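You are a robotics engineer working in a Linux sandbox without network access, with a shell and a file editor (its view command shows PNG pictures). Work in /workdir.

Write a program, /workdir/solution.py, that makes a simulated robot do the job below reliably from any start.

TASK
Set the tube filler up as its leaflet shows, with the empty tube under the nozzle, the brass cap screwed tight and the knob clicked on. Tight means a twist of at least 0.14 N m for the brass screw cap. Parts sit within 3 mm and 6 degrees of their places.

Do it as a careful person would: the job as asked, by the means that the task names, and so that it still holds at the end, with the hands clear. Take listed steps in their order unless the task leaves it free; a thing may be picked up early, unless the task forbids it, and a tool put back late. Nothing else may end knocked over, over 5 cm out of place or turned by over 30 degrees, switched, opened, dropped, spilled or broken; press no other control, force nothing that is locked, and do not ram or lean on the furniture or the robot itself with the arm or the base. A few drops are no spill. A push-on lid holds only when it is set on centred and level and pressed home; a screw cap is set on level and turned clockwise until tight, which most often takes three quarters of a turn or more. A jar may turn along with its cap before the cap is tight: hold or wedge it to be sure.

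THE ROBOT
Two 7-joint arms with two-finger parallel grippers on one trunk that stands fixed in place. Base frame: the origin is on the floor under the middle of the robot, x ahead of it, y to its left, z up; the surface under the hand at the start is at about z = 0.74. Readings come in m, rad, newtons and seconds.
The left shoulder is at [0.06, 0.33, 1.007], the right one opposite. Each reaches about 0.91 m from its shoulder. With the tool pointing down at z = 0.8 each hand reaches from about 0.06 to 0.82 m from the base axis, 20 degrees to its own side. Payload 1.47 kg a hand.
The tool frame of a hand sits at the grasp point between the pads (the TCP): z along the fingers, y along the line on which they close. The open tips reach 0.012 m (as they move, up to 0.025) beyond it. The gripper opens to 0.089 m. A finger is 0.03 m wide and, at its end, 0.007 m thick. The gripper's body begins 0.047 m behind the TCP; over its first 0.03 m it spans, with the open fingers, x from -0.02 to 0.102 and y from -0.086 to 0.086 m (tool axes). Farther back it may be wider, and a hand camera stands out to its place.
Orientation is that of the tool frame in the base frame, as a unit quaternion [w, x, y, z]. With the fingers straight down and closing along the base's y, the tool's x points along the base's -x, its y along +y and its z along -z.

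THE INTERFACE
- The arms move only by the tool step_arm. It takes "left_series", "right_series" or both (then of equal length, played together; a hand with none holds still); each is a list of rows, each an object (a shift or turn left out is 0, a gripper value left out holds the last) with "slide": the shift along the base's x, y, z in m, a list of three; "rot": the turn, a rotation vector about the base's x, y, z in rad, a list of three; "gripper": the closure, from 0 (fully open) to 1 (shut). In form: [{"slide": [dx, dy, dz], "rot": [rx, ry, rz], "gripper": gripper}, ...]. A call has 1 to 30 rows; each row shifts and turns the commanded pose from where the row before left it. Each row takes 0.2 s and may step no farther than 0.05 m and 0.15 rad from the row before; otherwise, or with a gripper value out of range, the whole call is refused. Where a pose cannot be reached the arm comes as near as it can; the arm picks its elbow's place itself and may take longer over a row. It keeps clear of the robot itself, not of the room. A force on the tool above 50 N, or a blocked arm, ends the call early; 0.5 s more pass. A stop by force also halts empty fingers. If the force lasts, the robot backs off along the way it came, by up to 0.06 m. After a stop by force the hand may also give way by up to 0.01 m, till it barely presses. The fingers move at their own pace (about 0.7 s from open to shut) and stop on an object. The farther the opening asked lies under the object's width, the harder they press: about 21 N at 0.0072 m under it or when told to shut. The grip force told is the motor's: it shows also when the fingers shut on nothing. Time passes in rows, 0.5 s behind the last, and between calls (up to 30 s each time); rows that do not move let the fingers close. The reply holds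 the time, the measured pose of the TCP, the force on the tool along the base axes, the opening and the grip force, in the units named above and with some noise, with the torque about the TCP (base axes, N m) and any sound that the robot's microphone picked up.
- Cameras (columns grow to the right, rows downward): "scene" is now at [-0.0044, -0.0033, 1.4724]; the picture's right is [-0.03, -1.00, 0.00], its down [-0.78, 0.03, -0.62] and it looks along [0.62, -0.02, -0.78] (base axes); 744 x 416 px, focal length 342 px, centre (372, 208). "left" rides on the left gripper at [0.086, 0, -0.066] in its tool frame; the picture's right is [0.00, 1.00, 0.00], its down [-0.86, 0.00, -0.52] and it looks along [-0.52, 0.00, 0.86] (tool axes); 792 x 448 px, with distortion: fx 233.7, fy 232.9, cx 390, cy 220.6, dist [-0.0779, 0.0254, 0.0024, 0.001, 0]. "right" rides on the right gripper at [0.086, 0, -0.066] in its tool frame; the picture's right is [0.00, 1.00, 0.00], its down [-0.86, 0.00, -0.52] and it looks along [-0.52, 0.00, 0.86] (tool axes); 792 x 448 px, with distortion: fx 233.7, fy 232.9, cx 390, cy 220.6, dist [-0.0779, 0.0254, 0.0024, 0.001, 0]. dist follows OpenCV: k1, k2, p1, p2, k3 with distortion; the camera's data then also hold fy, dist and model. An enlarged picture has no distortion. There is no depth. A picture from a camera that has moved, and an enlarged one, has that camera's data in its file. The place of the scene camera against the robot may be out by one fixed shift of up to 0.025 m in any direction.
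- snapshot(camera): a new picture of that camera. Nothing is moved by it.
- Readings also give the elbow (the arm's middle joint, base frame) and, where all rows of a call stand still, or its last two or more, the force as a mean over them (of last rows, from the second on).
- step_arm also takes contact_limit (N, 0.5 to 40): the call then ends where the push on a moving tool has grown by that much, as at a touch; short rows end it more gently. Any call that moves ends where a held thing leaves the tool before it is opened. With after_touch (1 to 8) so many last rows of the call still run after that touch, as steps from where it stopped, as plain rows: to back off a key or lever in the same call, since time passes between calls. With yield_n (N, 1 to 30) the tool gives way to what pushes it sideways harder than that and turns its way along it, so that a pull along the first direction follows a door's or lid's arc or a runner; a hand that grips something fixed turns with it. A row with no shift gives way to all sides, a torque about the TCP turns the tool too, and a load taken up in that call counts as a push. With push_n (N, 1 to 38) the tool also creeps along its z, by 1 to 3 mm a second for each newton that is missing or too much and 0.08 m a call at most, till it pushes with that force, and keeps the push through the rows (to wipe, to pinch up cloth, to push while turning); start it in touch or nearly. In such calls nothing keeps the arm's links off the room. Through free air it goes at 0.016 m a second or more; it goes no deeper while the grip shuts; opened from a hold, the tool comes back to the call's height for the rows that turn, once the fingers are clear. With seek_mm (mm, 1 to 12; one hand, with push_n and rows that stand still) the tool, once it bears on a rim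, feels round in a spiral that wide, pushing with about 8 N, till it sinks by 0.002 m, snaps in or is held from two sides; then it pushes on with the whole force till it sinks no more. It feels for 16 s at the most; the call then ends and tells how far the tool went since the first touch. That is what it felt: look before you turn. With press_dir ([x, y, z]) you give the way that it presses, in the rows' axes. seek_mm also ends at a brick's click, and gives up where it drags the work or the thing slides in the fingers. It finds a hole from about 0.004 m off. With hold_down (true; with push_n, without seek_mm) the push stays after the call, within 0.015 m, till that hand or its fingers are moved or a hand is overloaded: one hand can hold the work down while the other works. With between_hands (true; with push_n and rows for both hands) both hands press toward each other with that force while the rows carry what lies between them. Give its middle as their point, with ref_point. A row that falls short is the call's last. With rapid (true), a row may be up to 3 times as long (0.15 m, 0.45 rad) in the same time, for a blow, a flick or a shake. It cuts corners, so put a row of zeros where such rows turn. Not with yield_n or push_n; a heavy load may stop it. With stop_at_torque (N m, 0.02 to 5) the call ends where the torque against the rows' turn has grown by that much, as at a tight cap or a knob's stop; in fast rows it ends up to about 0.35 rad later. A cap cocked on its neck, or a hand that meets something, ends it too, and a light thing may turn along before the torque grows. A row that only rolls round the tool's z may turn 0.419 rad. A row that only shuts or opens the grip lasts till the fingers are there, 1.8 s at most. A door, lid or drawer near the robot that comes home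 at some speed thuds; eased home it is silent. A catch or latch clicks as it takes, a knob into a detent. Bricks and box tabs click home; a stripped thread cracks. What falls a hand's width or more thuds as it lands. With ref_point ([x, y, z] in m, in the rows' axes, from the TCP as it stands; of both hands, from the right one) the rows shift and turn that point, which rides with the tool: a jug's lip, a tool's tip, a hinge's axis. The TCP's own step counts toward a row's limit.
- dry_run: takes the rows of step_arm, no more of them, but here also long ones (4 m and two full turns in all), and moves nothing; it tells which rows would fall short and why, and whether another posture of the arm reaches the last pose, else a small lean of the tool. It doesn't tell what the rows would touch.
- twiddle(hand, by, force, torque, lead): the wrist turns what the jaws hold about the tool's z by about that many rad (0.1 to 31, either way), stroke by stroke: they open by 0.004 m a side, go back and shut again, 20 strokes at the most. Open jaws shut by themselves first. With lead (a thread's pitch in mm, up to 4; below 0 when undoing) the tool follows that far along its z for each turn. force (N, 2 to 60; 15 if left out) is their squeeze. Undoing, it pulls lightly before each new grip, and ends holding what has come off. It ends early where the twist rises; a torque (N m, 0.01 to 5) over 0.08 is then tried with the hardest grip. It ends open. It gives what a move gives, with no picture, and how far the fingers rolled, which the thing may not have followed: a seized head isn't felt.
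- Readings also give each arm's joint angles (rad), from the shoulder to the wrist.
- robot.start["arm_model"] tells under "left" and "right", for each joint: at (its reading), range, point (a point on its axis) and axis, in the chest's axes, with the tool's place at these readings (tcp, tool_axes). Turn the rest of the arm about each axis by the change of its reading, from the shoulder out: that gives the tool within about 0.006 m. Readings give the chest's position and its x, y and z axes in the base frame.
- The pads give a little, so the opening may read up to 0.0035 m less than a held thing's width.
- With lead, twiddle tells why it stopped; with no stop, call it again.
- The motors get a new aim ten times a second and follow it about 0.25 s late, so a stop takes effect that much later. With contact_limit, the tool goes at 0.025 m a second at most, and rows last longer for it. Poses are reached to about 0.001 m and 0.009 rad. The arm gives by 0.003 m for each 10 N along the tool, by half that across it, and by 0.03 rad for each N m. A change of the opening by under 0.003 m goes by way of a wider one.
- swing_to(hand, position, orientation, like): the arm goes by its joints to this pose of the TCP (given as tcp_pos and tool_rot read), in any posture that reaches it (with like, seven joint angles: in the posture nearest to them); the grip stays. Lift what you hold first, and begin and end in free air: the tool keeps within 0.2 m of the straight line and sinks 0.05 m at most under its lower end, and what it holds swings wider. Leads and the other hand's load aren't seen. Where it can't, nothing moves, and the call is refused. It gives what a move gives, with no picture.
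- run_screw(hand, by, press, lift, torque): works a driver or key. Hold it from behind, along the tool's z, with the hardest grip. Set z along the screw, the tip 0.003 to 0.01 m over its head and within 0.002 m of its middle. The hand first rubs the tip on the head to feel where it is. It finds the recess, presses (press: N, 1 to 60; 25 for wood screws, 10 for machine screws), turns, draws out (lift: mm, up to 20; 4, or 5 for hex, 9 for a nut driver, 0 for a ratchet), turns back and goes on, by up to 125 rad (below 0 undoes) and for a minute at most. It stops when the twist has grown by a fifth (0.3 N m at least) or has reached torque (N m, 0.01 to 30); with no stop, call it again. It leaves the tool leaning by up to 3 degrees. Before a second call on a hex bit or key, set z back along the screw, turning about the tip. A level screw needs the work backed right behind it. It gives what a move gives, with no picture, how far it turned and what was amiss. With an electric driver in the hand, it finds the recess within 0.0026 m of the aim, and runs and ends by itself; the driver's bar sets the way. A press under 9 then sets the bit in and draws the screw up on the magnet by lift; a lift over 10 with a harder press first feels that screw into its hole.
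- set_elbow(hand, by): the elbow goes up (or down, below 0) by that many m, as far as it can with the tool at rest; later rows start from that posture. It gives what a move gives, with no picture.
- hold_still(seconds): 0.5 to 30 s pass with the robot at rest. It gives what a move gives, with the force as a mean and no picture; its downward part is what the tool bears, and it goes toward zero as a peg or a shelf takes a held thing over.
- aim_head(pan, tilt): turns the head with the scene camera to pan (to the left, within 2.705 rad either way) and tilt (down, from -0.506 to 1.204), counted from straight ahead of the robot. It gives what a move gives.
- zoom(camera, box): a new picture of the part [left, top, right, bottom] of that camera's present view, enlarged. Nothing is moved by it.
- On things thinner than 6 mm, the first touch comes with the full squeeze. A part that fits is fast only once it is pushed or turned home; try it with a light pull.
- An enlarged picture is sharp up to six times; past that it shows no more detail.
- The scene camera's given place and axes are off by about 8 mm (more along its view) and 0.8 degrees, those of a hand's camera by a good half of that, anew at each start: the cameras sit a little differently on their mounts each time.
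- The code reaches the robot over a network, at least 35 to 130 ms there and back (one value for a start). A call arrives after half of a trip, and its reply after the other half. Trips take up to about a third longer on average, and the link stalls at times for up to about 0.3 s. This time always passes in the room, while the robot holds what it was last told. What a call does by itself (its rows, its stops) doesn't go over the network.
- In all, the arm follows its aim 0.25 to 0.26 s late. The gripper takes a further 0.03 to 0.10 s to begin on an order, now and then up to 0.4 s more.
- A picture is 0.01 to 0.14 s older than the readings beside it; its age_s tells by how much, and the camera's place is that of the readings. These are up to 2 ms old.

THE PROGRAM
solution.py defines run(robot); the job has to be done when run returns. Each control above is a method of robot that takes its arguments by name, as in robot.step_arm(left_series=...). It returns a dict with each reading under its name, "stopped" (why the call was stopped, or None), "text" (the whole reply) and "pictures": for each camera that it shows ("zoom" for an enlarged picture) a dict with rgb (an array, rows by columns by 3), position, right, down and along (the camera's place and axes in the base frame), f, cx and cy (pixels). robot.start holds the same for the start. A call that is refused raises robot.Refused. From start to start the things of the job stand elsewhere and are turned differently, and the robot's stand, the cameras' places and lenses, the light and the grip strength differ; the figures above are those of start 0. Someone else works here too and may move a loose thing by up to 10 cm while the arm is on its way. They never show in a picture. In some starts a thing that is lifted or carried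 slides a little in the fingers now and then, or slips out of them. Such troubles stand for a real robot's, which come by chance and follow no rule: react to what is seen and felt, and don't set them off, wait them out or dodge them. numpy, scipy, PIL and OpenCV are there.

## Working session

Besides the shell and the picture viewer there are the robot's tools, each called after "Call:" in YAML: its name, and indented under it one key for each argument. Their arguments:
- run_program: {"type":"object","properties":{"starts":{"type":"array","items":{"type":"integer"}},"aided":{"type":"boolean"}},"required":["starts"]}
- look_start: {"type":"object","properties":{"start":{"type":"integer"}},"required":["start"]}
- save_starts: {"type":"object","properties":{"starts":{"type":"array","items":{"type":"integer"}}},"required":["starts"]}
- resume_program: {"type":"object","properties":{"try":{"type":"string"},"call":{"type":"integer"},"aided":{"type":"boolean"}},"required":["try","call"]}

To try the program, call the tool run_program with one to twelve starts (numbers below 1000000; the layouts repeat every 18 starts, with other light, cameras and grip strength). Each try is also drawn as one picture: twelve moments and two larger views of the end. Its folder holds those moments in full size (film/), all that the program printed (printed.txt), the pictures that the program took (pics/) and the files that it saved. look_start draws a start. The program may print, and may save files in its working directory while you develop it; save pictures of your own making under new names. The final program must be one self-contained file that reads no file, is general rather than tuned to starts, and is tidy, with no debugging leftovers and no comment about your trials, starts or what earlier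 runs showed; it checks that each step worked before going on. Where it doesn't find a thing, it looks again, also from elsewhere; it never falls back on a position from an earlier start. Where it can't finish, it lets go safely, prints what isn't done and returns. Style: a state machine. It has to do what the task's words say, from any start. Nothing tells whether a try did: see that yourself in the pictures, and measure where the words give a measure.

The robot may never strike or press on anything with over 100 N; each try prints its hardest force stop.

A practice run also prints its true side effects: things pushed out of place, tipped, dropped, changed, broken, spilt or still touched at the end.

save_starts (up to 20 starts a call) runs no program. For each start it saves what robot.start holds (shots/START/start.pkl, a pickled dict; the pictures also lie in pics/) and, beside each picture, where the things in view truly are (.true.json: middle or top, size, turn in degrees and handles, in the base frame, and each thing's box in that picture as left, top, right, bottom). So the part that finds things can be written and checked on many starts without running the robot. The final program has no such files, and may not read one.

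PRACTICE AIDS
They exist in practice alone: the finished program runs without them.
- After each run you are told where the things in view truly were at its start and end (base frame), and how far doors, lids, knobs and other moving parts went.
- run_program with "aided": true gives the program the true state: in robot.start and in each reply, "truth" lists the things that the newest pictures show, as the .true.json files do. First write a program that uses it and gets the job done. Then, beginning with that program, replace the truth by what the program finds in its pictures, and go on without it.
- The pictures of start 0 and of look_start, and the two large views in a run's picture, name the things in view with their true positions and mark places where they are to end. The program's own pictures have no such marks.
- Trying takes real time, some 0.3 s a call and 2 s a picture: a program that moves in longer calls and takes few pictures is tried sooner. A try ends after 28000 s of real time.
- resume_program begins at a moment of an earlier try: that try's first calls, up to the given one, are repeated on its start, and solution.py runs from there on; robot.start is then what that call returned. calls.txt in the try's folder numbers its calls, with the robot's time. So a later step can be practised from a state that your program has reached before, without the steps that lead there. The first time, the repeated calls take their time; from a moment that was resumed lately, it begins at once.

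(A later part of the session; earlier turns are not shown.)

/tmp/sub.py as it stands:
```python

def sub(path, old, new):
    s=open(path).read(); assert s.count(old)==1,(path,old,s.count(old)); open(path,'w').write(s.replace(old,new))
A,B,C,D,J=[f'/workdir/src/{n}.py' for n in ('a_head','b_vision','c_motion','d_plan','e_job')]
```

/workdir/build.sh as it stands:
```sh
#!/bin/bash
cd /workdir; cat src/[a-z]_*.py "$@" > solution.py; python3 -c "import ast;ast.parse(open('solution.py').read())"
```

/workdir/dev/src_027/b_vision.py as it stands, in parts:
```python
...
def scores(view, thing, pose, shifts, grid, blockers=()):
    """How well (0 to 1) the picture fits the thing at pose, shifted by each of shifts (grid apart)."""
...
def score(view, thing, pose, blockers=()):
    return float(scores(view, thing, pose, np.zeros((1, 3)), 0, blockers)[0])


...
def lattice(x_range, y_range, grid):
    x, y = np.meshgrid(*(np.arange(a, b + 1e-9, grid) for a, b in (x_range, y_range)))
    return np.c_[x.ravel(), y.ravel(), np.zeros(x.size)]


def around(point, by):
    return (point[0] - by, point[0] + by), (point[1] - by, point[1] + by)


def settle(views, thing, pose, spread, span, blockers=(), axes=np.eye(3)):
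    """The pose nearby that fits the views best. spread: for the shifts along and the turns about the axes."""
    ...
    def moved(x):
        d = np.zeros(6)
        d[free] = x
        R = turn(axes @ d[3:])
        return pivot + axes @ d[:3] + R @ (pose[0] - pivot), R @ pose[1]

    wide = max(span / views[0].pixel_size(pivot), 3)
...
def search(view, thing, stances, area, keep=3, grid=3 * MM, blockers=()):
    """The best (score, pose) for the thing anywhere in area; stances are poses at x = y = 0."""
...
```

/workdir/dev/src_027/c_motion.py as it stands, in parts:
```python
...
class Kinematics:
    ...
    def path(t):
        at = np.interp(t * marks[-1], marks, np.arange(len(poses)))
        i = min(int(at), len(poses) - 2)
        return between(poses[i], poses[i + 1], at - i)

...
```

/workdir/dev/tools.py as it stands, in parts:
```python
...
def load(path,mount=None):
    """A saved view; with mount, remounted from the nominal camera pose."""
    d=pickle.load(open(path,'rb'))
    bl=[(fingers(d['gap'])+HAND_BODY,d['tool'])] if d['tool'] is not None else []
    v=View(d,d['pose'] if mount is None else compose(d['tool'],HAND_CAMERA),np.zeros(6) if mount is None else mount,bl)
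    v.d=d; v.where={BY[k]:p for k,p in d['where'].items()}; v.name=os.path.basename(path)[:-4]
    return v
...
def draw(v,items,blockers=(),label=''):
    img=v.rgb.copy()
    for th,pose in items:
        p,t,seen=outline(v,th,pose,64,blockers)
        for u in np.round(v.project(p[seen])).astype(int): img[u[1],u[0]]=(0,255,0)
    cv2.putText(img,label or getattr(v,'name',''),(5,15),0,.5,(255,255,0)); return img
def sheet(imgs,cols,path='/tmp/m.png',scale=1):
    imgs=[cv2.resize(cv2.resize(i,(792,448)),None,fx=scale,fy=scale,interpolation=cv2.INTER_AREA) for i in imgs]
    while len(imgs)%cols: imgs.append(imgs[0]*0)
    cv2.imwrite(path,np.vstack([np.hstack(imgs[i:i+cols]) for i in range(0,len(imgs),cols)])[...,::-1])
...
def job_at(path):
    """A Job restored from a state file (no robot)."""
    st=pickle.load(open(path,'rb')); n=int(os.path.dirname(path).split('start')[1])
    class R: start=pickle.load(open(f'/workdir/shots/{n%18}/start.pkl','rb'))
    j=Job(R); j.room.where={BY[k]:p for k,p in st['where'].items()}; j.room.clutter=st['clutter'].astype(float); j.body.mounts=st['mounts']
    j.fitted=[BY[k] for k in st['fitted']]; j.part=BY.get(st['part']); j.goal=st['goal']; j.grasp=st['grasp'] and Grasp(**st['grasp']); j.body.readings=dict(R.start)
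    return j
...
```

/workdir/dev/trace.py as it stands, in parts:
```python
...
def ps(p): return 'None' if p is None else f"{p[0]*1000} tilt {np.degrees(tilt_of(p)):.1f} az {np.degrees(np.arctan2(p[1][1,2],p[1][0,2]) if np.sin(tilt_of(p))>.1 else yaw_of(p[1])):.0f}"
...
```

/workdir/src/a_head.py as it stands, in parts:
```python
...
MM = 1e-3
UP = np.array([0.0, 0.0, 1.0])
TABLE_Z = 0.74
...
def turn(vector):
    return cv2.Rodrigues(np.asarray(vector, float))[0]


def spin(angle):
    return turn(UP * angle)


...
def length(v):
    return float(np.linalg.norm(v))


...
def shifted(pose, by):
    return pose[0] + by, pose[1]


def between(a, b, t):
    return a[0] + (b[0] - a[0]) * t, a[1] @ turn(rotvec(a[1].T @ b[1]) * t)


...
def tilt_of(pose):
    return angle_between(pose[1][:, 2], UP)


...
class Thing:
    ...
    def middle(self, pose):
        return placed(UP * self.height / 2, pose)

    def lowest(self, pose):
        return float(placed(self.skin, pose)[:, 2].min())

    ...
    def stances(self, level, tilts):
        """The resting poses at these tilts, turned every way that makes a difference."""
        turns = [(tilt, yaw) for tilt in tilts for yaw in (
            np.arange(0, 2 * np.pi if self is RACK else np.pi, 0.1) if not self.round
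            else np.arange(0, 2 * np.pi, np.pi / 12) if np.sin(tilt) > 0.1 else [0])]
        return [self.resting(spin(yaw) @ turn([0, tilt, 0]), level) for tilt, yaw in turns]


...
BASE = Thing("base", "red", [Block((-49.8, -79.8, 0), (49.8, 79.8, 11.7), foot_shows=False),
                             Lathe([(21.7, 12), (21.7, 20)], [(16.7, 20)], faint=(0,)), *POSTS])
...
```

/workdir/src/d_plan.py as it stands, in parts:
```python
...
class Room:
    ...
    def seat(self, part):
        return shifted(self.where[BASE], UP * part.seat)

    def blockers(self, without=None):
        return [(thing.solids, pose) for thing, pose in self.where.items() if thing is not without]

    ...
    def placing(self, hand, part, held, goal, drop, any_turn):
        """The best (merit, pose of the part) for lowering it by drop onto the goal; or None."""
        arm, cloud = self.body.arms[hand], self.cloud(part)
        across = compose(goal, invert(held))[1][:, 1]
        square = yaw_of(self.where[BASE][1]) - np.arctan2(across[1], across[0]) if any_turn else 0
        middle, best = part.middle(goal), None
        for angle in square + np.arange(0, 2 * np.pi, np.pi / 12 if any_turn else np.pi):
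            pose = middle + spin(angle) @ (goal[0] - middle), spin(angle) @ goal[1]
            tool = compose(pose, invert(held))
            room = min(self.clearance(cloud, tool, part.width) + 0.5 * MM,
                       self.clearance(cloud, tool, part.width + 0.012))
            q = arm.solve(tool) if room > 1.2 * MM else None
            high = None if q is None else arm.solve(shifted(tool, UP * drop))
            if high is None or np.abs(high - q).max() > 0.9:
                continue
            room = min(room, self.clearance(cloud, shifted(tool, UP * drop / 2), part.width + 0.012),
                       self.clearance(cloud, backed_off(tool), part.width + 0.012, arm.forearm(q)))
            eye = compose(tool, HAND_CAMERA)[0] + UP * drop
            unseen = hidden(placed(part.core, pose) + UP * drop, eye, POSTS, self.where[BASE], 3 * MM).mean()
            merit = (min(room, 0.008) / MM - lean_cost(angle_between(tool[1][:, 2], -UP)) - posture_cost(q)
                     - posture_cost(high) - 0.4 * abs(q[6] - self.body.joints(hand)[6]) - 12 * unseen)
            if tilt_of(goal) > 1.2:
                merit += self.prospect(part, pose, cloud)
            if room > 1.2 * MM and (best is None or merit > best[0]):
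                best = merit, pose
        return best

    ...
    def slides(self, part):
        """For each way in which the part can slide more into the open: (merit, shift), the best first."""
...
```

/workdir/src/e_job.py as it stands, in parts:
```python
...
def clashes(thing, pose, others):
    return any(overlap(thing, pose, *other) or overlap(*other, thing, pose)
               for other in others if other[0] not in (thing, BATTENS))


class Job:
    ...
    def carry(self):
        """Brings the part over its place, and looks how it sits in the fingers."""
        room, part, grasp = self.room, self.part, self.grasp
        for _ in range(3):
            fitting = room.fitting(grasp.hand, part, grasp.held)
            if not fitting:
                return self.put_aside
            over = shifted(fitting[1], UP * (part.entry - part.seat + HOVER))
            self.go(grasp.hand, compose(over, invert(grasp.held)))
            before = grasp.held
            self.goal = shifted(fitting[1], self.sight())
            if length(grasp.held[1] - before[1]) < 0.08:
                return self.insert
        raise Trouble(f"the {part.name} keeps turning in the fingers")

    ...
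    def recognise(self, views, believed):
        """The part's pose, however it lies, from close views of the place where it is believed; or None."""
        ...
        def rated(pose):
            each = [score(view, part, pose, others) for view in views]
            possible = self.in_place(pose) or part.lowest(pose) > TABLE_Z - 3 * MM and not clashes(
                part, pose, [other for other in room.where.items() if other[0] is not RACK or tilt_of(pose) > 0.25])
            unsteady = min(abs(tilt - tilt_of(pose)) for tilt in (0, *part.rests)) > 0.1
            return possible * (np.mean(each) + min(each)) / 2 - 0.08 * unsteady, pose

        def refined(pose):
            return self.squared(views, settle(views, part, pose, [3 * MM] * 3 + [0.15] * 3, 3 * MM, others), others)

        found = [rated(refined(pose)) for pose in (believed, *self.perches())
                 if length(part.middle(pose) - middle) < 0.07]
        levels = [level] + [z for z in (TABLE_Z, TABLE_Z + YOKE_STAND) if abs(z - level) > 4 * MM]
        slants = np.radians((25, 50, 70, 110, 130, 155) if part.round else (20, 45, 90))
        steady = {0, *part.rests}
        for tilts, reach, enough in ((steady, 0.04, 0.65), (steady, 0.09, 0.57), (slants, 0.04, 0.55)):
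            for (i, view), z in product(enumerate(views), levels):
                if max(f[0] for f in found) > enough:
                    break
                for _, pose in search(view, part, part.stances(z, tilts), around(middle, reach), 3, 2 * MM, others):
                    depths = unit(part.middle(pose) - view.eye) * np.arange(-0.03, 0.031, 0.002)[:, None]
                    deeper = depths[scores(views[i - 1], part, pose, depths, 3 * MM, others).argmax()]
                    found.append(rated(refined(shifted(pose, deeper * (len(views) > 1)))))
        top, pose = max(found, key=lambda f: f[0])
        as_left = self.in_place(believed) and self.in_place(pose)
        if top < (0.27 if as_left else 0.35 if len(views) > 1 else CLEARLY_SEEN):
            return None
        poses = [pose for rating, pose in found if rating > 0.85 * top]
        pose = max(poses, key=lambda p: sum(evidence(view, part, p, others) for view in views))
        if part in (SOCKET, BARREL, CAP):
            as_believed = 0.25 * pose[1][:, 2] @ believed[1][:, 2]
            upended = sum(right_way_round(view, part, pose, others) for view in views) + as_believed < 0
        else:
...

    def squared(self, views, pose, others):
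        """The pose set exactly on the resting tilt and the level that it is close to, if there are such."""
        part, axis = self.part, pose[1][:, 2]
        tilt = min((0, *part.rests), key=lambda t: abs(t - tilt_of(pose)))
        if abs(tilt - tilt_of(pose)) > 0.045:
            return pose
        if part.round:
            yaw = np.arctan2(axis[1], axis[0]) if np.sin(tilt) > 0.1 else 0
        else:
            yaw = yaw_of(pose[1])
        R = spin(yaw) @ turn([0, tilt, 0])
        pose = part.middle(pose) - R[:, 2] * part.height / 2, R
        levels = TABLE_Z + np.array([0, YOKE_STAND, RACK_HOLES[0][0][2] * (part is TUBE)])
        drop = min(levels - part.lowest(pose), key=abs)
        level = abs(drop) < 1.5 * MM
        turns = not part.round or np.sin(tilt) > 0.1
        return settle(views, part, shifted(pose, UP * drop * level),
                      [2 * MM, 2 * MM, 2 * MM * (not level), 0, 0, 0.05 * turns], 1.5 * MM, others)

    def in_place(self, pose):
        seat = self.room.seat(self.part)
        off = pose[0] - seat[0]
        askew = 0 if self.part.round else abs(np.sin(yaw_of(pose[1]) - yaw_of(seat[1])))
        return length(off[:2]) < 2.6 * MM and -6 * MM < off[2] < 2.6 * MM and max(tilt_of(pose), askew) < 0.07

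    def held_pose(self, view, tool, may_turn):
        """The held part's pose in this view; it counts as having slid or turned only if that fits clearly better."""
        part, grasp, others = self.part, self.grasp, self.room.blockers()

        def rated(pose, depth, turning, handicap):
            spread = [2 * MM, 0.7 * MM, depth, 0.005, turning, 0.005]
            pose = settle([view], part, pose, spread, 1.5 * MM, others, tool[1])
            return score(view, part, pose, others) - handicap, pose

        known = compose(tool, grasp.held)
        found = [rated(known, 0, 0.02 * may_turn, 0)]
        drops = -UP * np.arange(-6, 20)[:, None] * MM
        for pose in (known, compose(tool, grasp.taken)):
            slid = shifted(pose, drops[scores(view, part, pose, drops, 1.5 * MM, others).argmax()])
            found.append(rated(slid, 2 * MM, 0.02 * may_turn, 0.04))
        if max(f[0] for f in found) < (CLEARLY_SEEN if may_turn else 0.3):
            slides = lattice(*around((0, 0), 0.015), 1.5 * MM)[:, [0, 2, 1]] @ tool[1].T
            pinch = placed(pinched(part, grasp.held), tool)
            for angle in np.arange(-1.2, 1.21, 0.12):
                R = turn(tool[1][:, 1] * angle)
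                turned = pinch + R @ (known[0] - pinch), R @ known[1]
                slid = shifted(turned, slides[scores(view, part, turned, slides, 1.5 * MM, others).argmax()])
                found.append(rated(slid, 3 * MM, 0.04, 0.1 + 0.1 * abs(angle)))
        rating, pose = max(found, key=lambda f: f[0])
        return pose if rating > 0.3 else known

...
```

View /tmp/m.png

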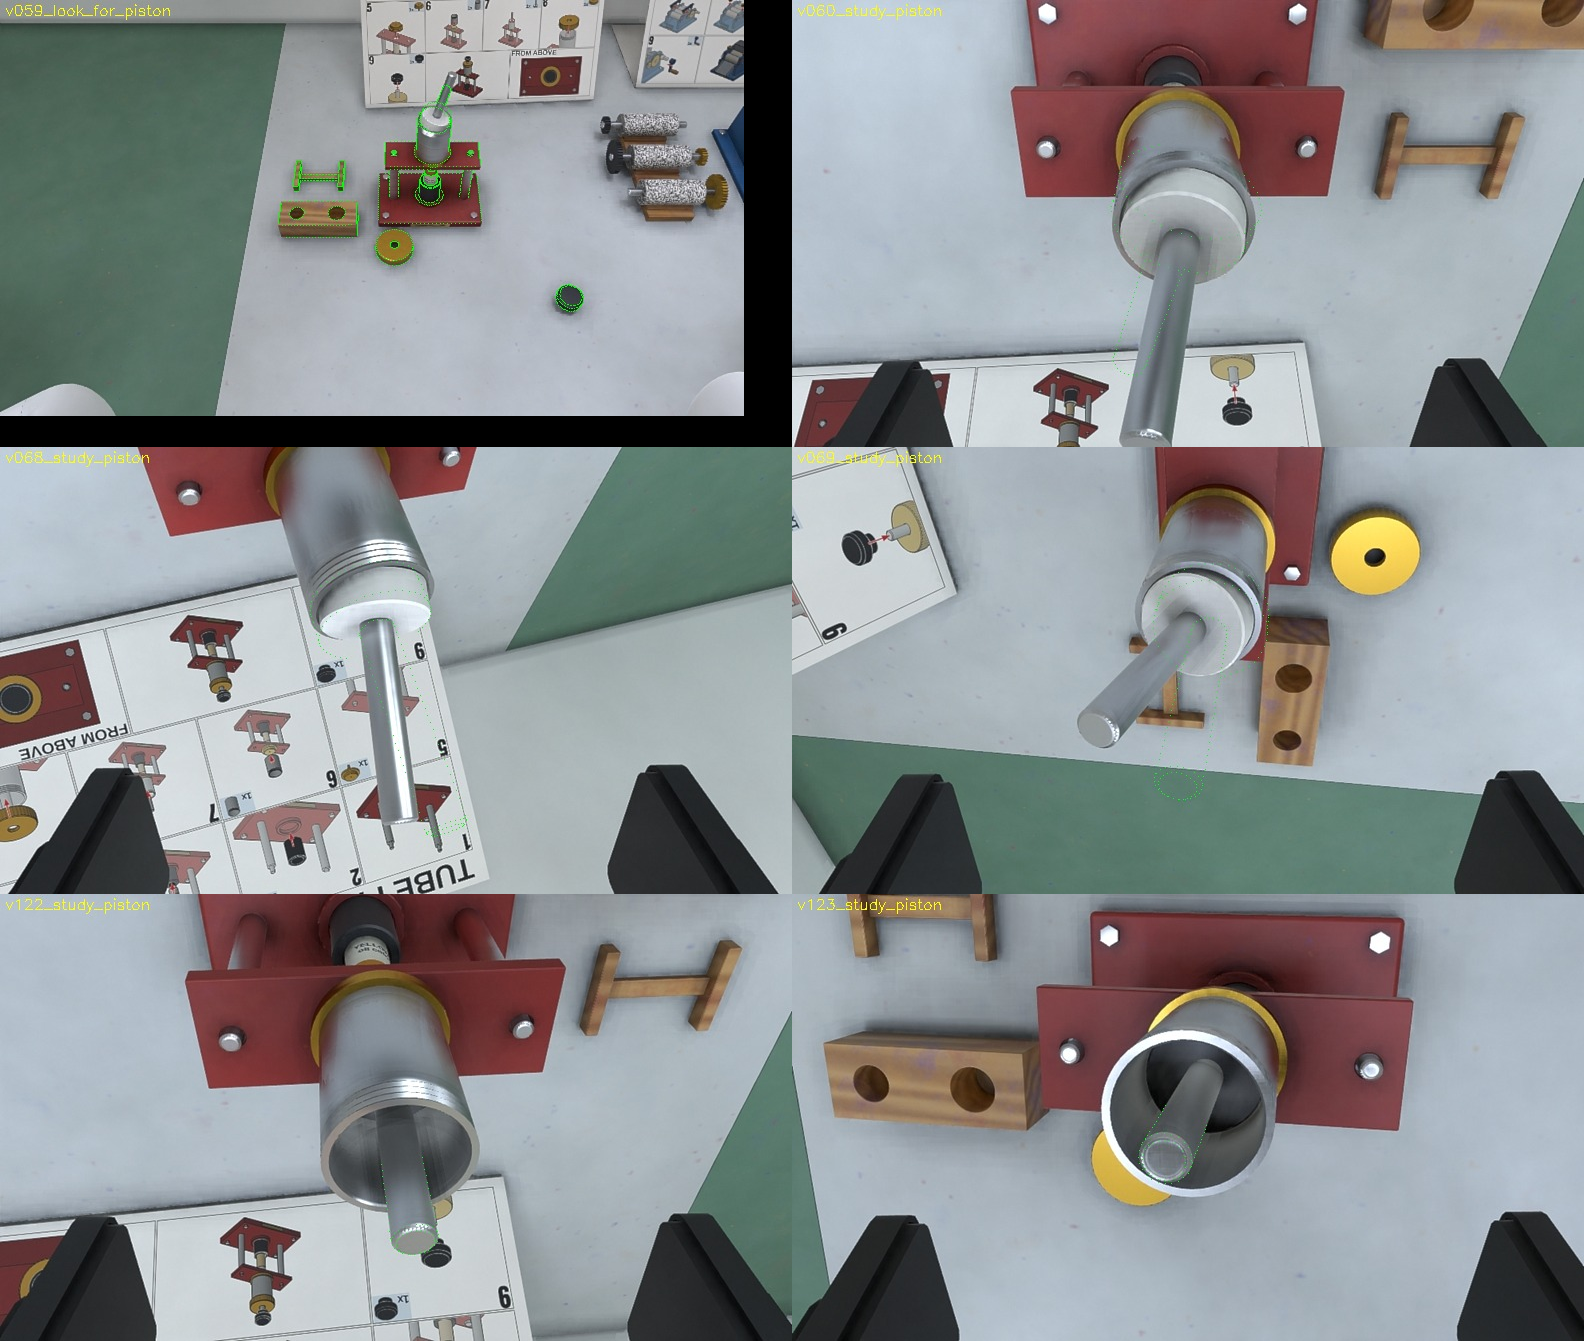

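```bash
cd /workdir && export PYTHONPATH=$PYTHONPATH:/workdir && cat dev/rec_test.py && cat > /tmp/r.py <<'E'
from dev.tools import *
R='runs/027_start45'
import types
for a,b in (('v060','v061'),('v068','v069'),('v093','v094'),('v099','v100')):
    views=[load(glob.glob(f'{R}/{n}_*.pkl')[0]) for n in (a,b)]
    st=[f for f in sorted(glob.glob(R+'/state_*_study.pkl')) if int(os.path.basename(f)[6:10])<=views[0].d['call']][-1]
    j=job_at(st); bel=j.room.where[j.part]
    old=S.clashes; S.clashes=lambda *a:False
    t=time.time(); p=j.recognise(views,bel); S.clashes=old
    print(a,ps(bel),'->',ps(p),p and [round(score(v,j.part,p,j.room.blockers(j.part)),2) for v in views],p and clashes(j.part,p,j.room.where.items()),time.time()-t)
E
python3 /tmp/r.py
```

```text
"""Offline: runs recognise again on the studies of earlier runs, and lists where it comes out differently."""
from dev.tools import *
import re
k=0
for run in sorted(glob.glob(sys.argv[1])):
    L=open(run+'/log.txt').read().split('\n'); call=None
    for l in L:
        m=re.match(r'== study .* #(\d+)',l)
        if m: call=int(m.group(1))
        m=re.match(r"   recognise \[(.*?)\] (.*) believed",l)
        if m:
            k+=1
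            if k%2!=int(sys.argv[2]): continue
            j=job_at(run+'/state_%04d_study.pkl'%call); vs=[load(glob.glob(run+'/%s_*.pkl'%n)[0]) for n in re.findall(r'v\d+',m.group(1))]
            t=time.time(); p=j.recognise(vs,j.room.where[j.part]); t=time.time()-t
            o=re.search(r'\] \[([-\d. ]*)\] tilt ([\d.]+)',m.group(2)); old=o and np.array(o.group(1).split(),float)/1000
            same=(p is None)==(o is None) and (p is None or length(p[0]-old)<.003)
            print('same' if same else 'DIFF',run[5:],m.group(1),j.part.name[-6:],'t%.0f'%t,*(() if same else (m.group(2),'->',p and [round(score(v,j.part,p,j.room.blockers(j.part)),2) for v in vs],ps(p))),flush=True)
v060 [510.6 -47.7 945.8] tilt 101.3 az -15 -> [532.1 -46.3 919.1] tilt 26.0 az -44 [0.43, 0.51] True 56.666176319122314
v068 [529.2 -52.7 924. ] tilt 0.0 az 0 -> None None None 38.76682758331299
v093 [530.4 -51.3 924. ] tilt 0.0 az 0 -> None None None 38.43037509918213
v099 [510.9 -46.3 945.8] tilt 101.3 az -0 -> None None None 55.87717127799988
```

```bash
cd /workdir && export PYTHONPATH=$PYTHONPATH:/workdir && cat > /tmp/r.py <<'E'
from dev.tools import *
R='runs/027_start45'
imgs=[]
for a,b in (('v060','v061'),('v068','v069')):
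    views=[load(glob.glob(f'{R}/{n}_*.pkl')[0]) for n in (a,b)]
    st=[f for f in sorted(glob.glob(R+'/state_*_study.pkl')) if int(os.path.basename(f)[6:10])<=views[0].d['call']][-1]
    j=job_at(st); part=j.part; others=j.room.blockers(part)
    best=[]
    for tilt in (10,15,20,25):
      for az in (-70,-55,-40):
        p=(np.array([.533,-.048,.921]),spin(np.radians(az))@turn([0,np.radians(tilt),0]))
        p=settle(views,part,p,[3*MM]*3+[.15]*3,3*MM,others)
        best.append((np.mean([score(v,part,p,others) for v in views]),p,tilt,az))
    for s,p,t,az in sorted(best,key=lambda b:-b[0])[:5]: print(round(s,2),ps(p),t,az,clashes(part,p,j.room.where.items()),[round(score(v,part,p,others),2) for v in views])
    p=max(best,key=lambda b:b[0])[1]; imgs+=[draw(v,[(part,p)],others) for v in views]
sheet(imgs,2)
E
python3 /tmp/r.py
```

```text
0.74 [533.7 -48.1 918.3] tilt 15.3 az -36 15 -40 True [0.79, 0.7]
0.74 [533.7 -48.1 918.3] tilt 15.3 az -36 20 -40 True [0.79, 0.7]
0.74 [533.6 -48.1 918.4] tilt 15.2 az -36 10 -40 True [0.79, 0.69]
0.42 [534.3 -48.3 919. ] tilt 11.9 az -43 10 -55 True [0.59, 0.25]
0.41 [532.5 -46.9 918.9] tilt 23.0 az -41 25 -40 True [0.43, 0.4]
0.74 [533.5 -48.1 918. ] tilt 15.5 az -36 20 -40 True [0.74, 0.74]
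0.74 [533.5 -48.1 918. ] tilt 15.5 az -36 15 -40 True [0.74, 0.74]
0.74 [533.5 -48.1 918. ] tilt 15.5 az -36 15 -55 True [0.75, 0.73]
0.38 [534.9 -46.3 918.6] tilt 17.7 az -64 20 -55 True [0.32, 0.44]
0.35 [534.7 -48.3 919.6] tilt 10.4 az -86 10 -70 True [0.45, 0.26]
```

View /tmp/m.png

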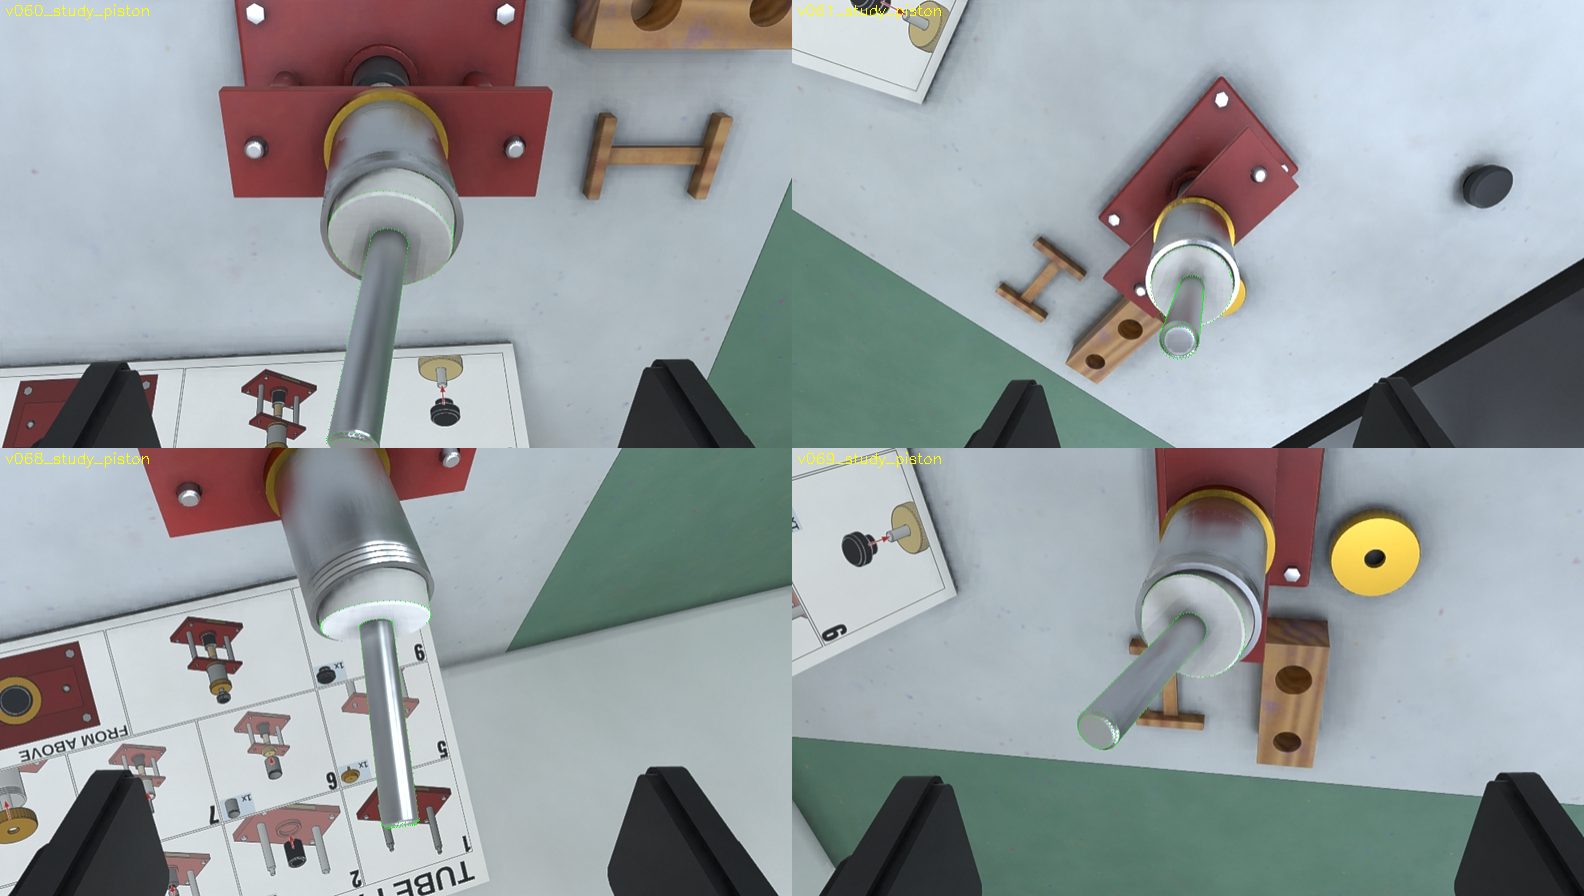

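```bash
cd /workdir && export PYTHONPATH=$PYTHONPATH:/workdir && python3 - <<'E'
exec(open('/tmp/sub.py').read())
sub(J,'''            possible = self.in_place(pose) or part.lowest(pose) > TABLE_Z - 3 * MM and not clashes(
''','''            possible = self.in_opening(pose) or part.lowest(pose) > TABLE_Z - 3 * MM and not clashes(
''')
sub(J,'''        slants = np.radians((25, 50, 70, 110, 130, 155) if part.round else (20, 45, 90))
''','''        slants = np.radians((12, 28, 50, 70, 110, 130, 155) if part.round else (20, 45, 90))
''')
sub(J,'''        top, pose = max(found, key=lambda f: f[0])
        as_left''','''        for _ in range(3):
            top, pose = max(found, key=lambda f: f[0])
            if 0.2 < top < 0.55:
                found += [rated(refined(turned(pose, spin(k * np.pi / 3)[:, 0] * 0.15, part.middle(pose))))
                          for k in range(6)]
            if max(f[0] for f in found) < top + 0.03:
                break
        top, pose = max(found, key=lambda f: f[0])
        as_left''')
sub(J,'''    def in_place(self, pose):
''','''    def in_opening(self, pose):
        """Whether the part is about in its place or cocked above it."""
        off = pose[0] - self.room.seat(self.part)[0]
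        return length(off[:2]) < 0.012 and off[2] > -6 * MM and tilt_of(pose) < 0.5

    def in_place(self, pose):
''')
sub(A,'''def between(a, b, t):''','''def turned(pose, by, pivot):
    return pivot + turn(by) @ (pose[0] - pivot), turn(by) @ pose[1]


def between(a, b, t):''')
sub(J,'''                R = turn(tool[1][:, 1] * angle)
                turned = pinch + R @ (known[0] - pinch), R @ known[1]
                slid = shifted(turned, slides[scores(view, part, turned, slides, 1.5 * MM, others).argmax()])
''','''                pose = turned(known, tool[1][:, 1] * angle, pinch)
                slid = shifted(pose, slides[scores(view, part, pose, slides, 1.5 * MM, others).argmax()])
''')
sub(B,'''        R = turn(axes @ d[3:])
        return pivot + axes @ d[:3] + R @ (pose[0] - pivot), R @ pose[1]
''','''        return shifted(turned(pose, axes @ d[3:], pivot), axes @ d[:3])
''')
sub(D,'''            pose = middle + spin(angle) @ (goal[0] - middle), spin(angle) @ goal[1]
''','''            pose = turned(goal, UP * angle, middle)
''')
E
cat > /tmp/r.py <<'E'
from dev.tools import *
R='runs/027_start45'
for a,b in (('v060','v061'),('v068','v069'),('v093','v094'),('v099','v100')):
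    views=[load(glob.glob(f'{R}/{n}_*.pkl')[0]) for n in (a,b)]
    st=[f for f in sorted(glob.glob(R+'/state_*_study.pkl')) if int(os.path.basename(f)[6:10])<=views[0].d['call']][-1]
    j=job_at(st); bel=j.room.where[j.part]
    t=time.time(); p=j.recognise(views,bel)
    print(a,ps(bel),'->',ps(p),p and [round(score(v,j.part,p,j.room.blockers(j.part)),2) for v in views],time.time()-t)
E
python3 /tmp/r.py
```

```text
v060 [510.6 -47.7 945.8] tilt 101.3 az -15 -> None None 62.440818786621094
v068 [529.2 -52.7 924. ] tilt 0.0 az 0 -> None None 50.52293300628662
v093 [530.4 -51.3 924. ] tilt 0.0 az 0 -> [533.7 -48.2 918.4] tilt 15.5 az -35 [0.62, 0.73] 32.15415620803833
v099 [510.9 -46.3 945.8] tilt 101.3 az -0 -> [533.8 -48.2 917.9] tilt 15.2 az -36 [0.76, 0.7] 40.28509783744812
```

```bash
cd /workdir && export PYTHONPATH=$PYTHONPATH:/workdir && cat > /tmp/r2.py <<'E'
from dev.tools import *
R='runs/027_start45'
for a,b in (('v060','v061'),('v068','v069')):
    views=[load(glob.glob(f'{R}/{n}_*.pkl')[0]) for n in (a,b)]
    st=[f for f in sorted(glob.glob(R+'/state_*_study.pkl')) if int(os.path.basename(f)[6:10])<=views[0].d['call']][-1]
    j=job_at(st); bel=j.room.where[j.part]; part=j.part; others=j.room.blockers(part)
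    for tilts in ((12,),(28,),(12, 28, 50, 70, 110, 130, 155)):
      for v in views:
        print(a,tilts,[(round(s,2),ps(p)) for s,p in search(v,part,part.stances(part.lowest(bel),np.radians(tilts)),around(part.middle(bel),.04),3,2*MM,others)])
E
python3 /tmp/r2.py
```

```text
v060 (12,) [(0.45, '[531.5 -48.  927.9] tilt 12.0 az -57'), (0.36, '[524.3 -50.6 927.9] tilt 12.0 az -15'), (0.33, '[532.4 -50.1 927.9] tilt 12.0 az 150')]
v060 (12,) [(0.49, '[536.  -51.7 927.9] tilt 12.0 az -20'), (0.46, '[542.7 -57.7 927.9] tilt 12.0 az -32'), (0.32, '[551.3 -63.6 927.9] tilt 12.0 az 1')]
v060 (28,) [(0.52, '[522.3 -47.2 932.7] tilt 28.0 az -24'), (0.38, '[536.9 -51.6 932.7] tilt 28.0 az -180'), (0.32, '[600.7 -89.2 932.7] tilt 28.0 az 179')]
v060 (28,) [(0.41, '[536.2 -50.9 932.7] tilt 28.0 az -44'), (0.4, '[547.3 -64.9 932.7] tilt 28.0 az 118'), (0.36, '[535.  -59.1 932.7] tilt 28.0 az 26')]
v060 (12, 28, 50, 70, 110, 130, 155) [(0.53, '[560.4 -39.  980.7] tilt 130.0 az 34'), (0.52, '[522.3 -47.2 932.7] tilt 28.0 az -24'), (0.48, '[559.7 -34.3 980.7] tilt 130.0 az -15')]
v060 (12, 28, 50, 70, 110, 130, 155) [(0.45, '[542.6 -57.6 927.9] tilt 12.0 az -32'), (0.41, '[536.2 -50.9 932.7] tilt 28.0 az -44'), (0.4, '[547.3 -64.9 932.7] tilt 28.0 az 118')]
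v068 (12,) [(0.35, '[542.1 -48.7 927.9] tilt 12.0 az -59'), (0.33, '[519.2 -56.2 927.9] tilt 12.0 az -28'), (0.33, '[510.1 -55.9 927.9] tilt 12.0 az 16')]
v068 (12,) [(0.36, '[531.2 -58.6 927.9] tilt 12.0 az -29'), (0.25, '[536.2 -59.6 927.9] tilt 12.0 az 163'), (0.22, '[493.7 -54.2 927.9] tilt 12.0 az -55')]
v068 (28,) [(0.39, '[519.8 -55.3 932.7] tilt 28.0 az -149'), (0.36, '[498.7 -52.2 932.7] tilt 28.0 az 1'), (0.36, '[540.2 -70.3 932.7] tilt 28.0 az 2')]
v068 (28,) [(0.36, '[533.2 -68.5 932.7] tilt 28.0 az -117'), (0.34, '[526.6 -62.4 932.7] tilt 28.0 az 18'), (0.32, '[534.3 -52.3 932.7] tilt 28.0 az -91')]
v068 (12, 28, 50, 70, 110, 130, 155) [(0.39, '[519.8 -55.3 932.7] tilt 28.0 az -149'), (0.38, '[ 547.4  -61.3 1000.3] tilt 155.0 az 29'), (0.38, '[ 576.1  -57.  1000.3] tilt 155.0 az 166')]
v068 (12, 28, 50, 70, 110, 130, 155) [(0.44, '[ 529.6  -86.8 1000.3] tilt 155.0 az 90'), (0.41, '[529.6 -77.9 980.7] tilt 130.0 az 89'), (0.36, '[525.5 -77.7 980.7] tilt 130.0 az 45')]
```

```bash
cd /workdir && export PYTHONPATH=$PYTHONPATH:/workdir && python3 - <<'E'
exec(open('/tmp/sub.py').read())
sub(J,'''        levels = [level] + [z for z in''','''        if length((middle - room.where[BASE][0])[:2]) < 0.05 and max(f[0] for f in found) < 0.65:
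            found += [rated(refined(pose)) for pose in self.cocked(views, others)]
        levels = [level] + [z for z in''')
sub(J,'''    def squared(self, views, pose, others):''','''    def cocked(self, views, others):
        """The poses that fit the views best, of those in which the part hangs askew in its opening."""
        part, found = self.part, []
        play = np.vstack([lattice(*around((0, 0), 6 * MM), 2 * MM) + UP * z
                          for z in np.arange(0, part.entry - part.seat + 6 * MM, 2 * MM)])
        for tilt in (0.1, 0.2, 0.3, 0.4):
            for heading in np.arange(0, 2 * np.pi, 0.1 / tilt):
                seat = self.room.seat(part)
                pose = turned(seat, spin(heading)[:, 0] * tilt, seat[0])
                both = sum(scores(view, part, pose, play, 3 * MM, others) for view in views)
                found.append((both.max(), shifted(pose, play[both.argmax()])))
        return [pose for _, pose in sorted(found, key=lambda f: -f[0])[:3]]

    def squared(self, views, pose, others):''')
E
python3 /tmp/r.py
```

```text
v060 [510.6 -47.7 945.8] tilt 101.3 az -15 -> [533.7 -48.1 918.2] tilt 15.2 az -36 [0.8, 0.69] 11.269400119781494
v068 [529.2 -52.7 924. ] tilt 0.0 az 0 -> [533.6 -48.1 918. ] tilt 15.4 az -36 [0.73, 0.72] 9.024147510528564
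v093 [530.4 -51.3 924. ] tilt 0.0 az 0 -> [533.7 -48.2 918.4] tilt 15.5 az -35 [0.62, 0.73] 31.921968936920166
v099 [510.9 -46.3 945.8] tilt 101.3 az -0 -> [533.8 -48.2 917.9] tilt 15.2 az -36 [0.77, 0.7] 11.367470502853394
```

```bash
cd /workdir && cat dev/e10.py; ls runs/027_start45 | grep state_03[23]; grep -n "" runs/027_start45/calls.txt | sed -n '326,334p' | cut -c1-120
```

```text
def run(robot):
    import pickle,glob
    n=int(open('/workdir/dev/resume.txt').read().split()[0]); f=open('/workdir/dev/resume.txt').read().split()[1]
    st0=pickle.load(open(f'/workdir/shots/{n%18}/start.pkl','rb')); st=pickle.load(open(f,'rb')); BY={t.name:t for t in [BASE,RACK,BATTENS,*PARTS]}
    class R:
        start=dict(st0,**{k:v for k,v in robot.start.items() if k!='pictures'}); Refused=robot.Refused
        def __getattr__(s,n): return getattr(robot,n)
    j=Job(R()); JOB[0]=j; j.room.where={BY[k]:p for k,p in st['where'].items()}; j.room.clutter=st['clutter'].astype(float); j.body.mounts=st['mounts']; j.calibrated=st['cal']
    j.fitted=[BY[k] for k in st['fitted']]; j.upset={BY[k] for k in st['upset']}; j.part=BY.get(st['part']); j.bench_box=st['box']; j.earlier_places={BY[k]:p for k,p in st['first'].items()}; j.cap_tight=st['tight']
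    j.body.call('hold_still',seconds=.5); j.body.lenses['scene']=j.body.call('snapshot',camera='scene')['pictures']['scene']
    fs=sorted(glob.glob(f.rsplit('/',1)[0]+'/v*.pkl')); call=int(f.rsplit('/',1)[1][6:10])
    ds=[(a,pickle.load(open(a,'rb'))) for a,b in zip(fs,fs[1:]) if 'survey' in a and 'examine' in b]; d=[d for a,d in ds if d['call']<=call][-1]; j.earlier_view=View(d,d['pose'],np.zeros(6))
    target=j.part
    def start(): return j.recover
    def choose(c=j.choose): return None if target in j.fitted else c()
    j.find_base,j.choose=start,choose
    try: j.run()
    except Exception: log(traceback.format_exc()); print(traceback.format_exc()[-600:])
    flush(); log('END',j.body.readings['clock'],time.process_time())
state_0328_recover.pkl
state_0332_choose.pkl
state_0332_survey.pkl
state_0333_look_for.pkl
state_0334_study.pkl
326:326 725.2 s hold_still
327:327 728.4 s step_arm
328:328 732.0 s step_arm
329:329 734.4 s step_arm
330:330 740.7 s step_arm
331:331 742.3 s step_arm
332:332 743.4 s swing_to
333:333 743.5 s zoom
334:334 743.8 s zoom
```

```bash
cd /workdir && echo "45 /workdir/runs/027_start45/state_0332_choose.pkl" > dev/resume.txt; ./build.sh dev/trace.py dev/e10.py
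```

```text
(no output)
```

Call:
resume_program:
  try: "027_start45"
  call: 332

```text
start 45: the program ran to its end; ended at 831 s after 41 calls; force stops 0; side effects: none; picture: runs/028_start45/film.png
truly, at the start (base frame, m): tube socket middle [0.611, 0.235, 0.761], turned 87.0 degrees; empty paint tube middle [0.489, 0.152, 0.785], turned -90.0 degrees; yoke middle [0.584, 0.128, 0.756], turned -90.0 degrees; brass nozzle middle [0.677, 0.019, 0.76], turned -51.0 degrees; steel barrel middle [0.45, -0.183, 0.771], turned 7.0 degrees; piston middle [0.659, -0.111, 0.781], turned 2.0 degrees; brass screw cap middle [0.445, 0.005, 0.747], turned -83.0 degrees; palm knob middle [0.355, -0.239, 0.752], turned 30.0 degrees; brass-gear roll middle [0.527, -0.43, 0.774], turned -90.0 degrees; two-gear roll middle [0.599, -0.425, 0.774], turned -90.0 degrees
truly, at the end (base frame, m): tube socket middle [0.534, -0.05, 0.775], turned 104.0 degrees; empty paint tube middle [0.533, -0.05, 0.8], turned -156.0 degrees; yoke middle [0.534, -0.05, 0.852], turned -90.0 degrees; brass nozzle middle [0.534, -0.05, 0.85], turned -94.0 degrees; steel barrel middle [0.535, -0.05, 0.893], turned 57.0 degrees; piston middle [0.535, -0.049, 0.912], turned -4.0 degrees; brass screw cap middle [0.445, 0.005, 0.747], turned -83.0 degrees; palm knob middle [0.355, -0.239, 0.752], turned 30.0 degrees; brass-gear roll middle [0.527, -0.43, 0.774], turned -90.0 degrees; two-gear roll middle [0.599, -0.425, 0.774], turned -90.0 degrees
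```

```bash
cd /workdir && cut -c1-220 runs/028_start45/log.txt | tail -n +1 | head -70
```

```text
== recover piston #2 t=744.5 cpu=0
== choose piston #2 t=744.5 cpu=0
== survey piston #2 t=744.5 cpu=1
== look_for piston #3 t=744.5 cpu=1
   changes [array([740., -75.,   0.])]
   matches v001 [('[510.57 -47.72 945.77] tilt 101.3 az -15', 0.46), ('[770.51 -79.8  761.77] tilt 101.3 az -108', 0.41), ('[695.8  -51.63 761.77] tilt 101.3 az -59', 0.4), ('[701.21 -57.1  761.77] tilt 101.3 az 58', 0.3
== study piston #4 t=744.5 cpu=4
      #5 754.5 step_arm r n26  [ 530.   -52.  1020.8] F [-0.3, 0.1, 2.8] gap 0.0249 0.1 q [ 0.6  1.6 -0.1  1.3 -2.5] 
      #6 755.8 step_arm r n1  [ 529.5  -52.5 1018.5] F [0.4, -0.4, -0.5] gap 0.0887 0.1 q [ 0.6  1.6 -0.1  1.3 -2.5] 
      #9 757.8 step_arm r n1  [ 529.3  -52.9 1022.3] F [0.1, 0.7, -0.4] gap 0.0887 0.1 q [ 0.6  1.6 -0.1  1.3 -2.5] 
      #10 764.4 step_arm r n30  [ 532.6  -55.6 1020.1] F [0.4, 0.3, 0.1] gap 0.0887 0.1 q [ 0.2  1.6 -0.1  1.3  0.6] 
      #11 766.6 step_arm r n8  [ 533.3  -56.5 1023.3] F [-0.2, 0.9, 0.2] gap 0.0887 0.0 q [ 0.2  1.6 -0.   1.3  1.3] 
      #12 767.4 step_arm r n1  [ 534.1  -55.6 1021.6] F [-0.7, -0.3, 0.4] gap 0.0887 0.2 q [ 0.2  1.6 -0.   1.3  1.3] 
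   recognise ['v002', 'v003'] [0.83, 0.72] [532.44 -49.61 918.67] tilt 17.8 az -3 believed [510.57 -47.72 945.77] tilt 101.3 az -15
== plan_grasp piston #14 t=768.5 cpu=6
== take piston #14 t=768.5 cpu=22
      #15 787.6 step_arm r n1  [ 533.9  -55.6 1022.4] F [0.8, 0.2, 2.3] gap 0.0302 0.2 q [ 0.2  1.6 -0.   1.3  1.3] 
      #16 790.0 step_arm r n2 {'contact_limit': 4} [ 533.3  -55.7 1066. ] F [-0.4, -0.3, 0.5] gap 0.03 0.0 q [ 0.2  1.5 -0.   1.4  1.3] 
      #17 792.4 step_arm r n9 {'contact_limit': 4} [ 563.4  -49.7 1065.5] F [-0.2, 0.0, -0.4] gap 0.03 0.0 q [ 0.2  1.  -0.   1.7  0.6] 
      #18 795.6 step_arm r n13 {'contact_limit': 4} [ 558.9  -51.2 1024.5] F [0.1, 0.2, -0.9] gap 0.03 0.1 q [ 0.2  1.2 -0.   1.6  0.6] 
      #19 798.0 step_arm r n9 {'contact_limit': 4} [555.  -50.9 997.6] F [-0.7, 0.1, 0.3] gap 0.03 0.0 q [ 0.2  1.3 -0.   1.5  0.6] 
      #22 800.2 step_arm r n1 {'contact_limit': 4} [555.2 -52.9 997.7] F [0.6, -0.9, 0.4] gap 0.03 0.0 q [ 0.2  1.4 -0.   1.5  0.6] 
   reached piston right kind ('right', np.float64(0.16), np.float64(0.07), np.float64(0.013000000000000001), 0, 0) lean 0.15 yaw 3.06 merit 23.8 [532.89 -50.3  919.24] tilt 17.8 az -5 0.36 held [-11.15   0.    81.17]
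      #23 801.4 step_arm r n1  [555.3 -52.5 997.8] F [0.0, 2.4, 0.8] gap 0.012 20.6 q [ 0.2  1.4 -0.   1.5  0.6] 
      #25 804.3 step_arm r n6 {'contact_limit': 15} [ 556.2  -52.1 1012.1] F [0.3, 0.5, -1.3] gap 0.012 21.0 q [ 0.2  1.3 -0.   1.5  0.6] 
== carry piston #25 t=804.3 cpu=22
      #26 805.3 step_arm r n1  [ 556.5  -50.9 1037.2] F [-1.0, 0.4, -0.1] gap 0.012 20.7 q [ 0.2  1.2 -0.   1.6  0.6] 
      #27 807.0 step_arm r n5  [ 531.   -50.2 1037.4] F [-0.4, 0.0, -1.1] gap 0.012 20.8 q [ 0.2  1.7 -0.1  1.2  0.6] 
      #28 807.8 step_arm r n1  [ 531.1  -50.1 1022.6] F [0.4, 0.4, -1.1] gap 0.012 21.1 q [ 0.2  1.8 -0.1  1.1  0.6] 
   sight v005 0.61 held [-11.07  -0.19  81.01] slid [-0.06  0.02  0.03] pose [533.42 -49.81 940.57] tilt 0.3 az -177 stack [ 0.43 -0.72 -0.  ]
== insert piston #30 t=808.9 cpu=23
      #31 811.2 step_arm r n6 {'contact_limit': 8} [ 532.9  -50.5 1008.2] F [-0.2, 0.3, 0.3] gap 0.012 21.0 q [ 0.2  1.8 -0.2  1.1  0.7] 
      #32 813.6 step_arm r n9 {'contact_limit': 5} [531.5 -51.2 982.9] F [0.5, 1.0, -0.1] gap 0.012 20.4 q [ 0.2  1.8 -0.1  1.   0.6] 
      #33 816.1 step_arm r n9 {'contact_limit': 5} [532.4 -50.  957.1] F [0.0, 0.1, -1.9] gap 0.012 20.9 q [ 0.2  1.9 -0.2  1.   0.7] 
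      #34 817.7 step_arm r n6 {'contact_limit': 5} [533.4 -49.  953.5] F [-0.5, -0.9, -0.2] gap 0.012 21.3 q [ 0.2  1.9 -0.2  0.9  0.7] ['stopped in row 5 (right hand): the force on the tool changed by as much as was ask
   lower True height 1.1 [1.65 1.14]
== release piston #34 t=817.7 cpu=23
      #35 818.7 step_arm r n1  [532.4 -48.8 953.5] F [0.0, 0.8, -0.4] gap 0.0242 0.0 q [ 0.2  1.9 -0.2  0.9  0.7] 
      #36 821.2 step_arm r n9  [ 523.5  -50.6 1021.2] F [-0.1, 1.0, -0.3] gap 0.0242 0.0 q [ 0.2  1.8 -0.1  1.1  0.6] 
   placed v006 True 0.64 [ 0.68  0.05 -0.11] tilt 0.1
== accept piston #38 t=822.3 cpu=23
      #39 828.3 step_arm r n26  [ 280.5 -520.7 1022.7] F [-0.2, -0.1, -0.7] gap 0.0242 0.0 q [-0.5  2.4 -0.4  1.4 -1.9] 
      #40 829.1 step_arm r n1  [ 280.9 -519.2 1019.4] F [-0.1, 0.0, -0.6] gap 0.0242 0.0 q [-0.5  2.4 -0.4  1.4 -1.9] 
      #41 830.6 swing_to r n0  [ 280.  -520.2 1020.1] F [-0.6, -0.6, 0.5] gap 0.0242 0.1 q [-0.   2.5 -0.   1.3 -2.3] 
END 830.6 22.876766089
```

```bash
cd /workdir && export PYTHONPATH=$PYTHONPATH:/workdir && cp -r src dev/src_029 && ./build.sh dev/trace.py && (nohup sh -c "python3 dev/rec_test.py 'runs/02[67]_start*' 0; python3 dev/rec_test.py 'runs/02[67]_start*' 1" > /tmp/rec.txt 2>&1 &)
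```

```text
(no output)
```

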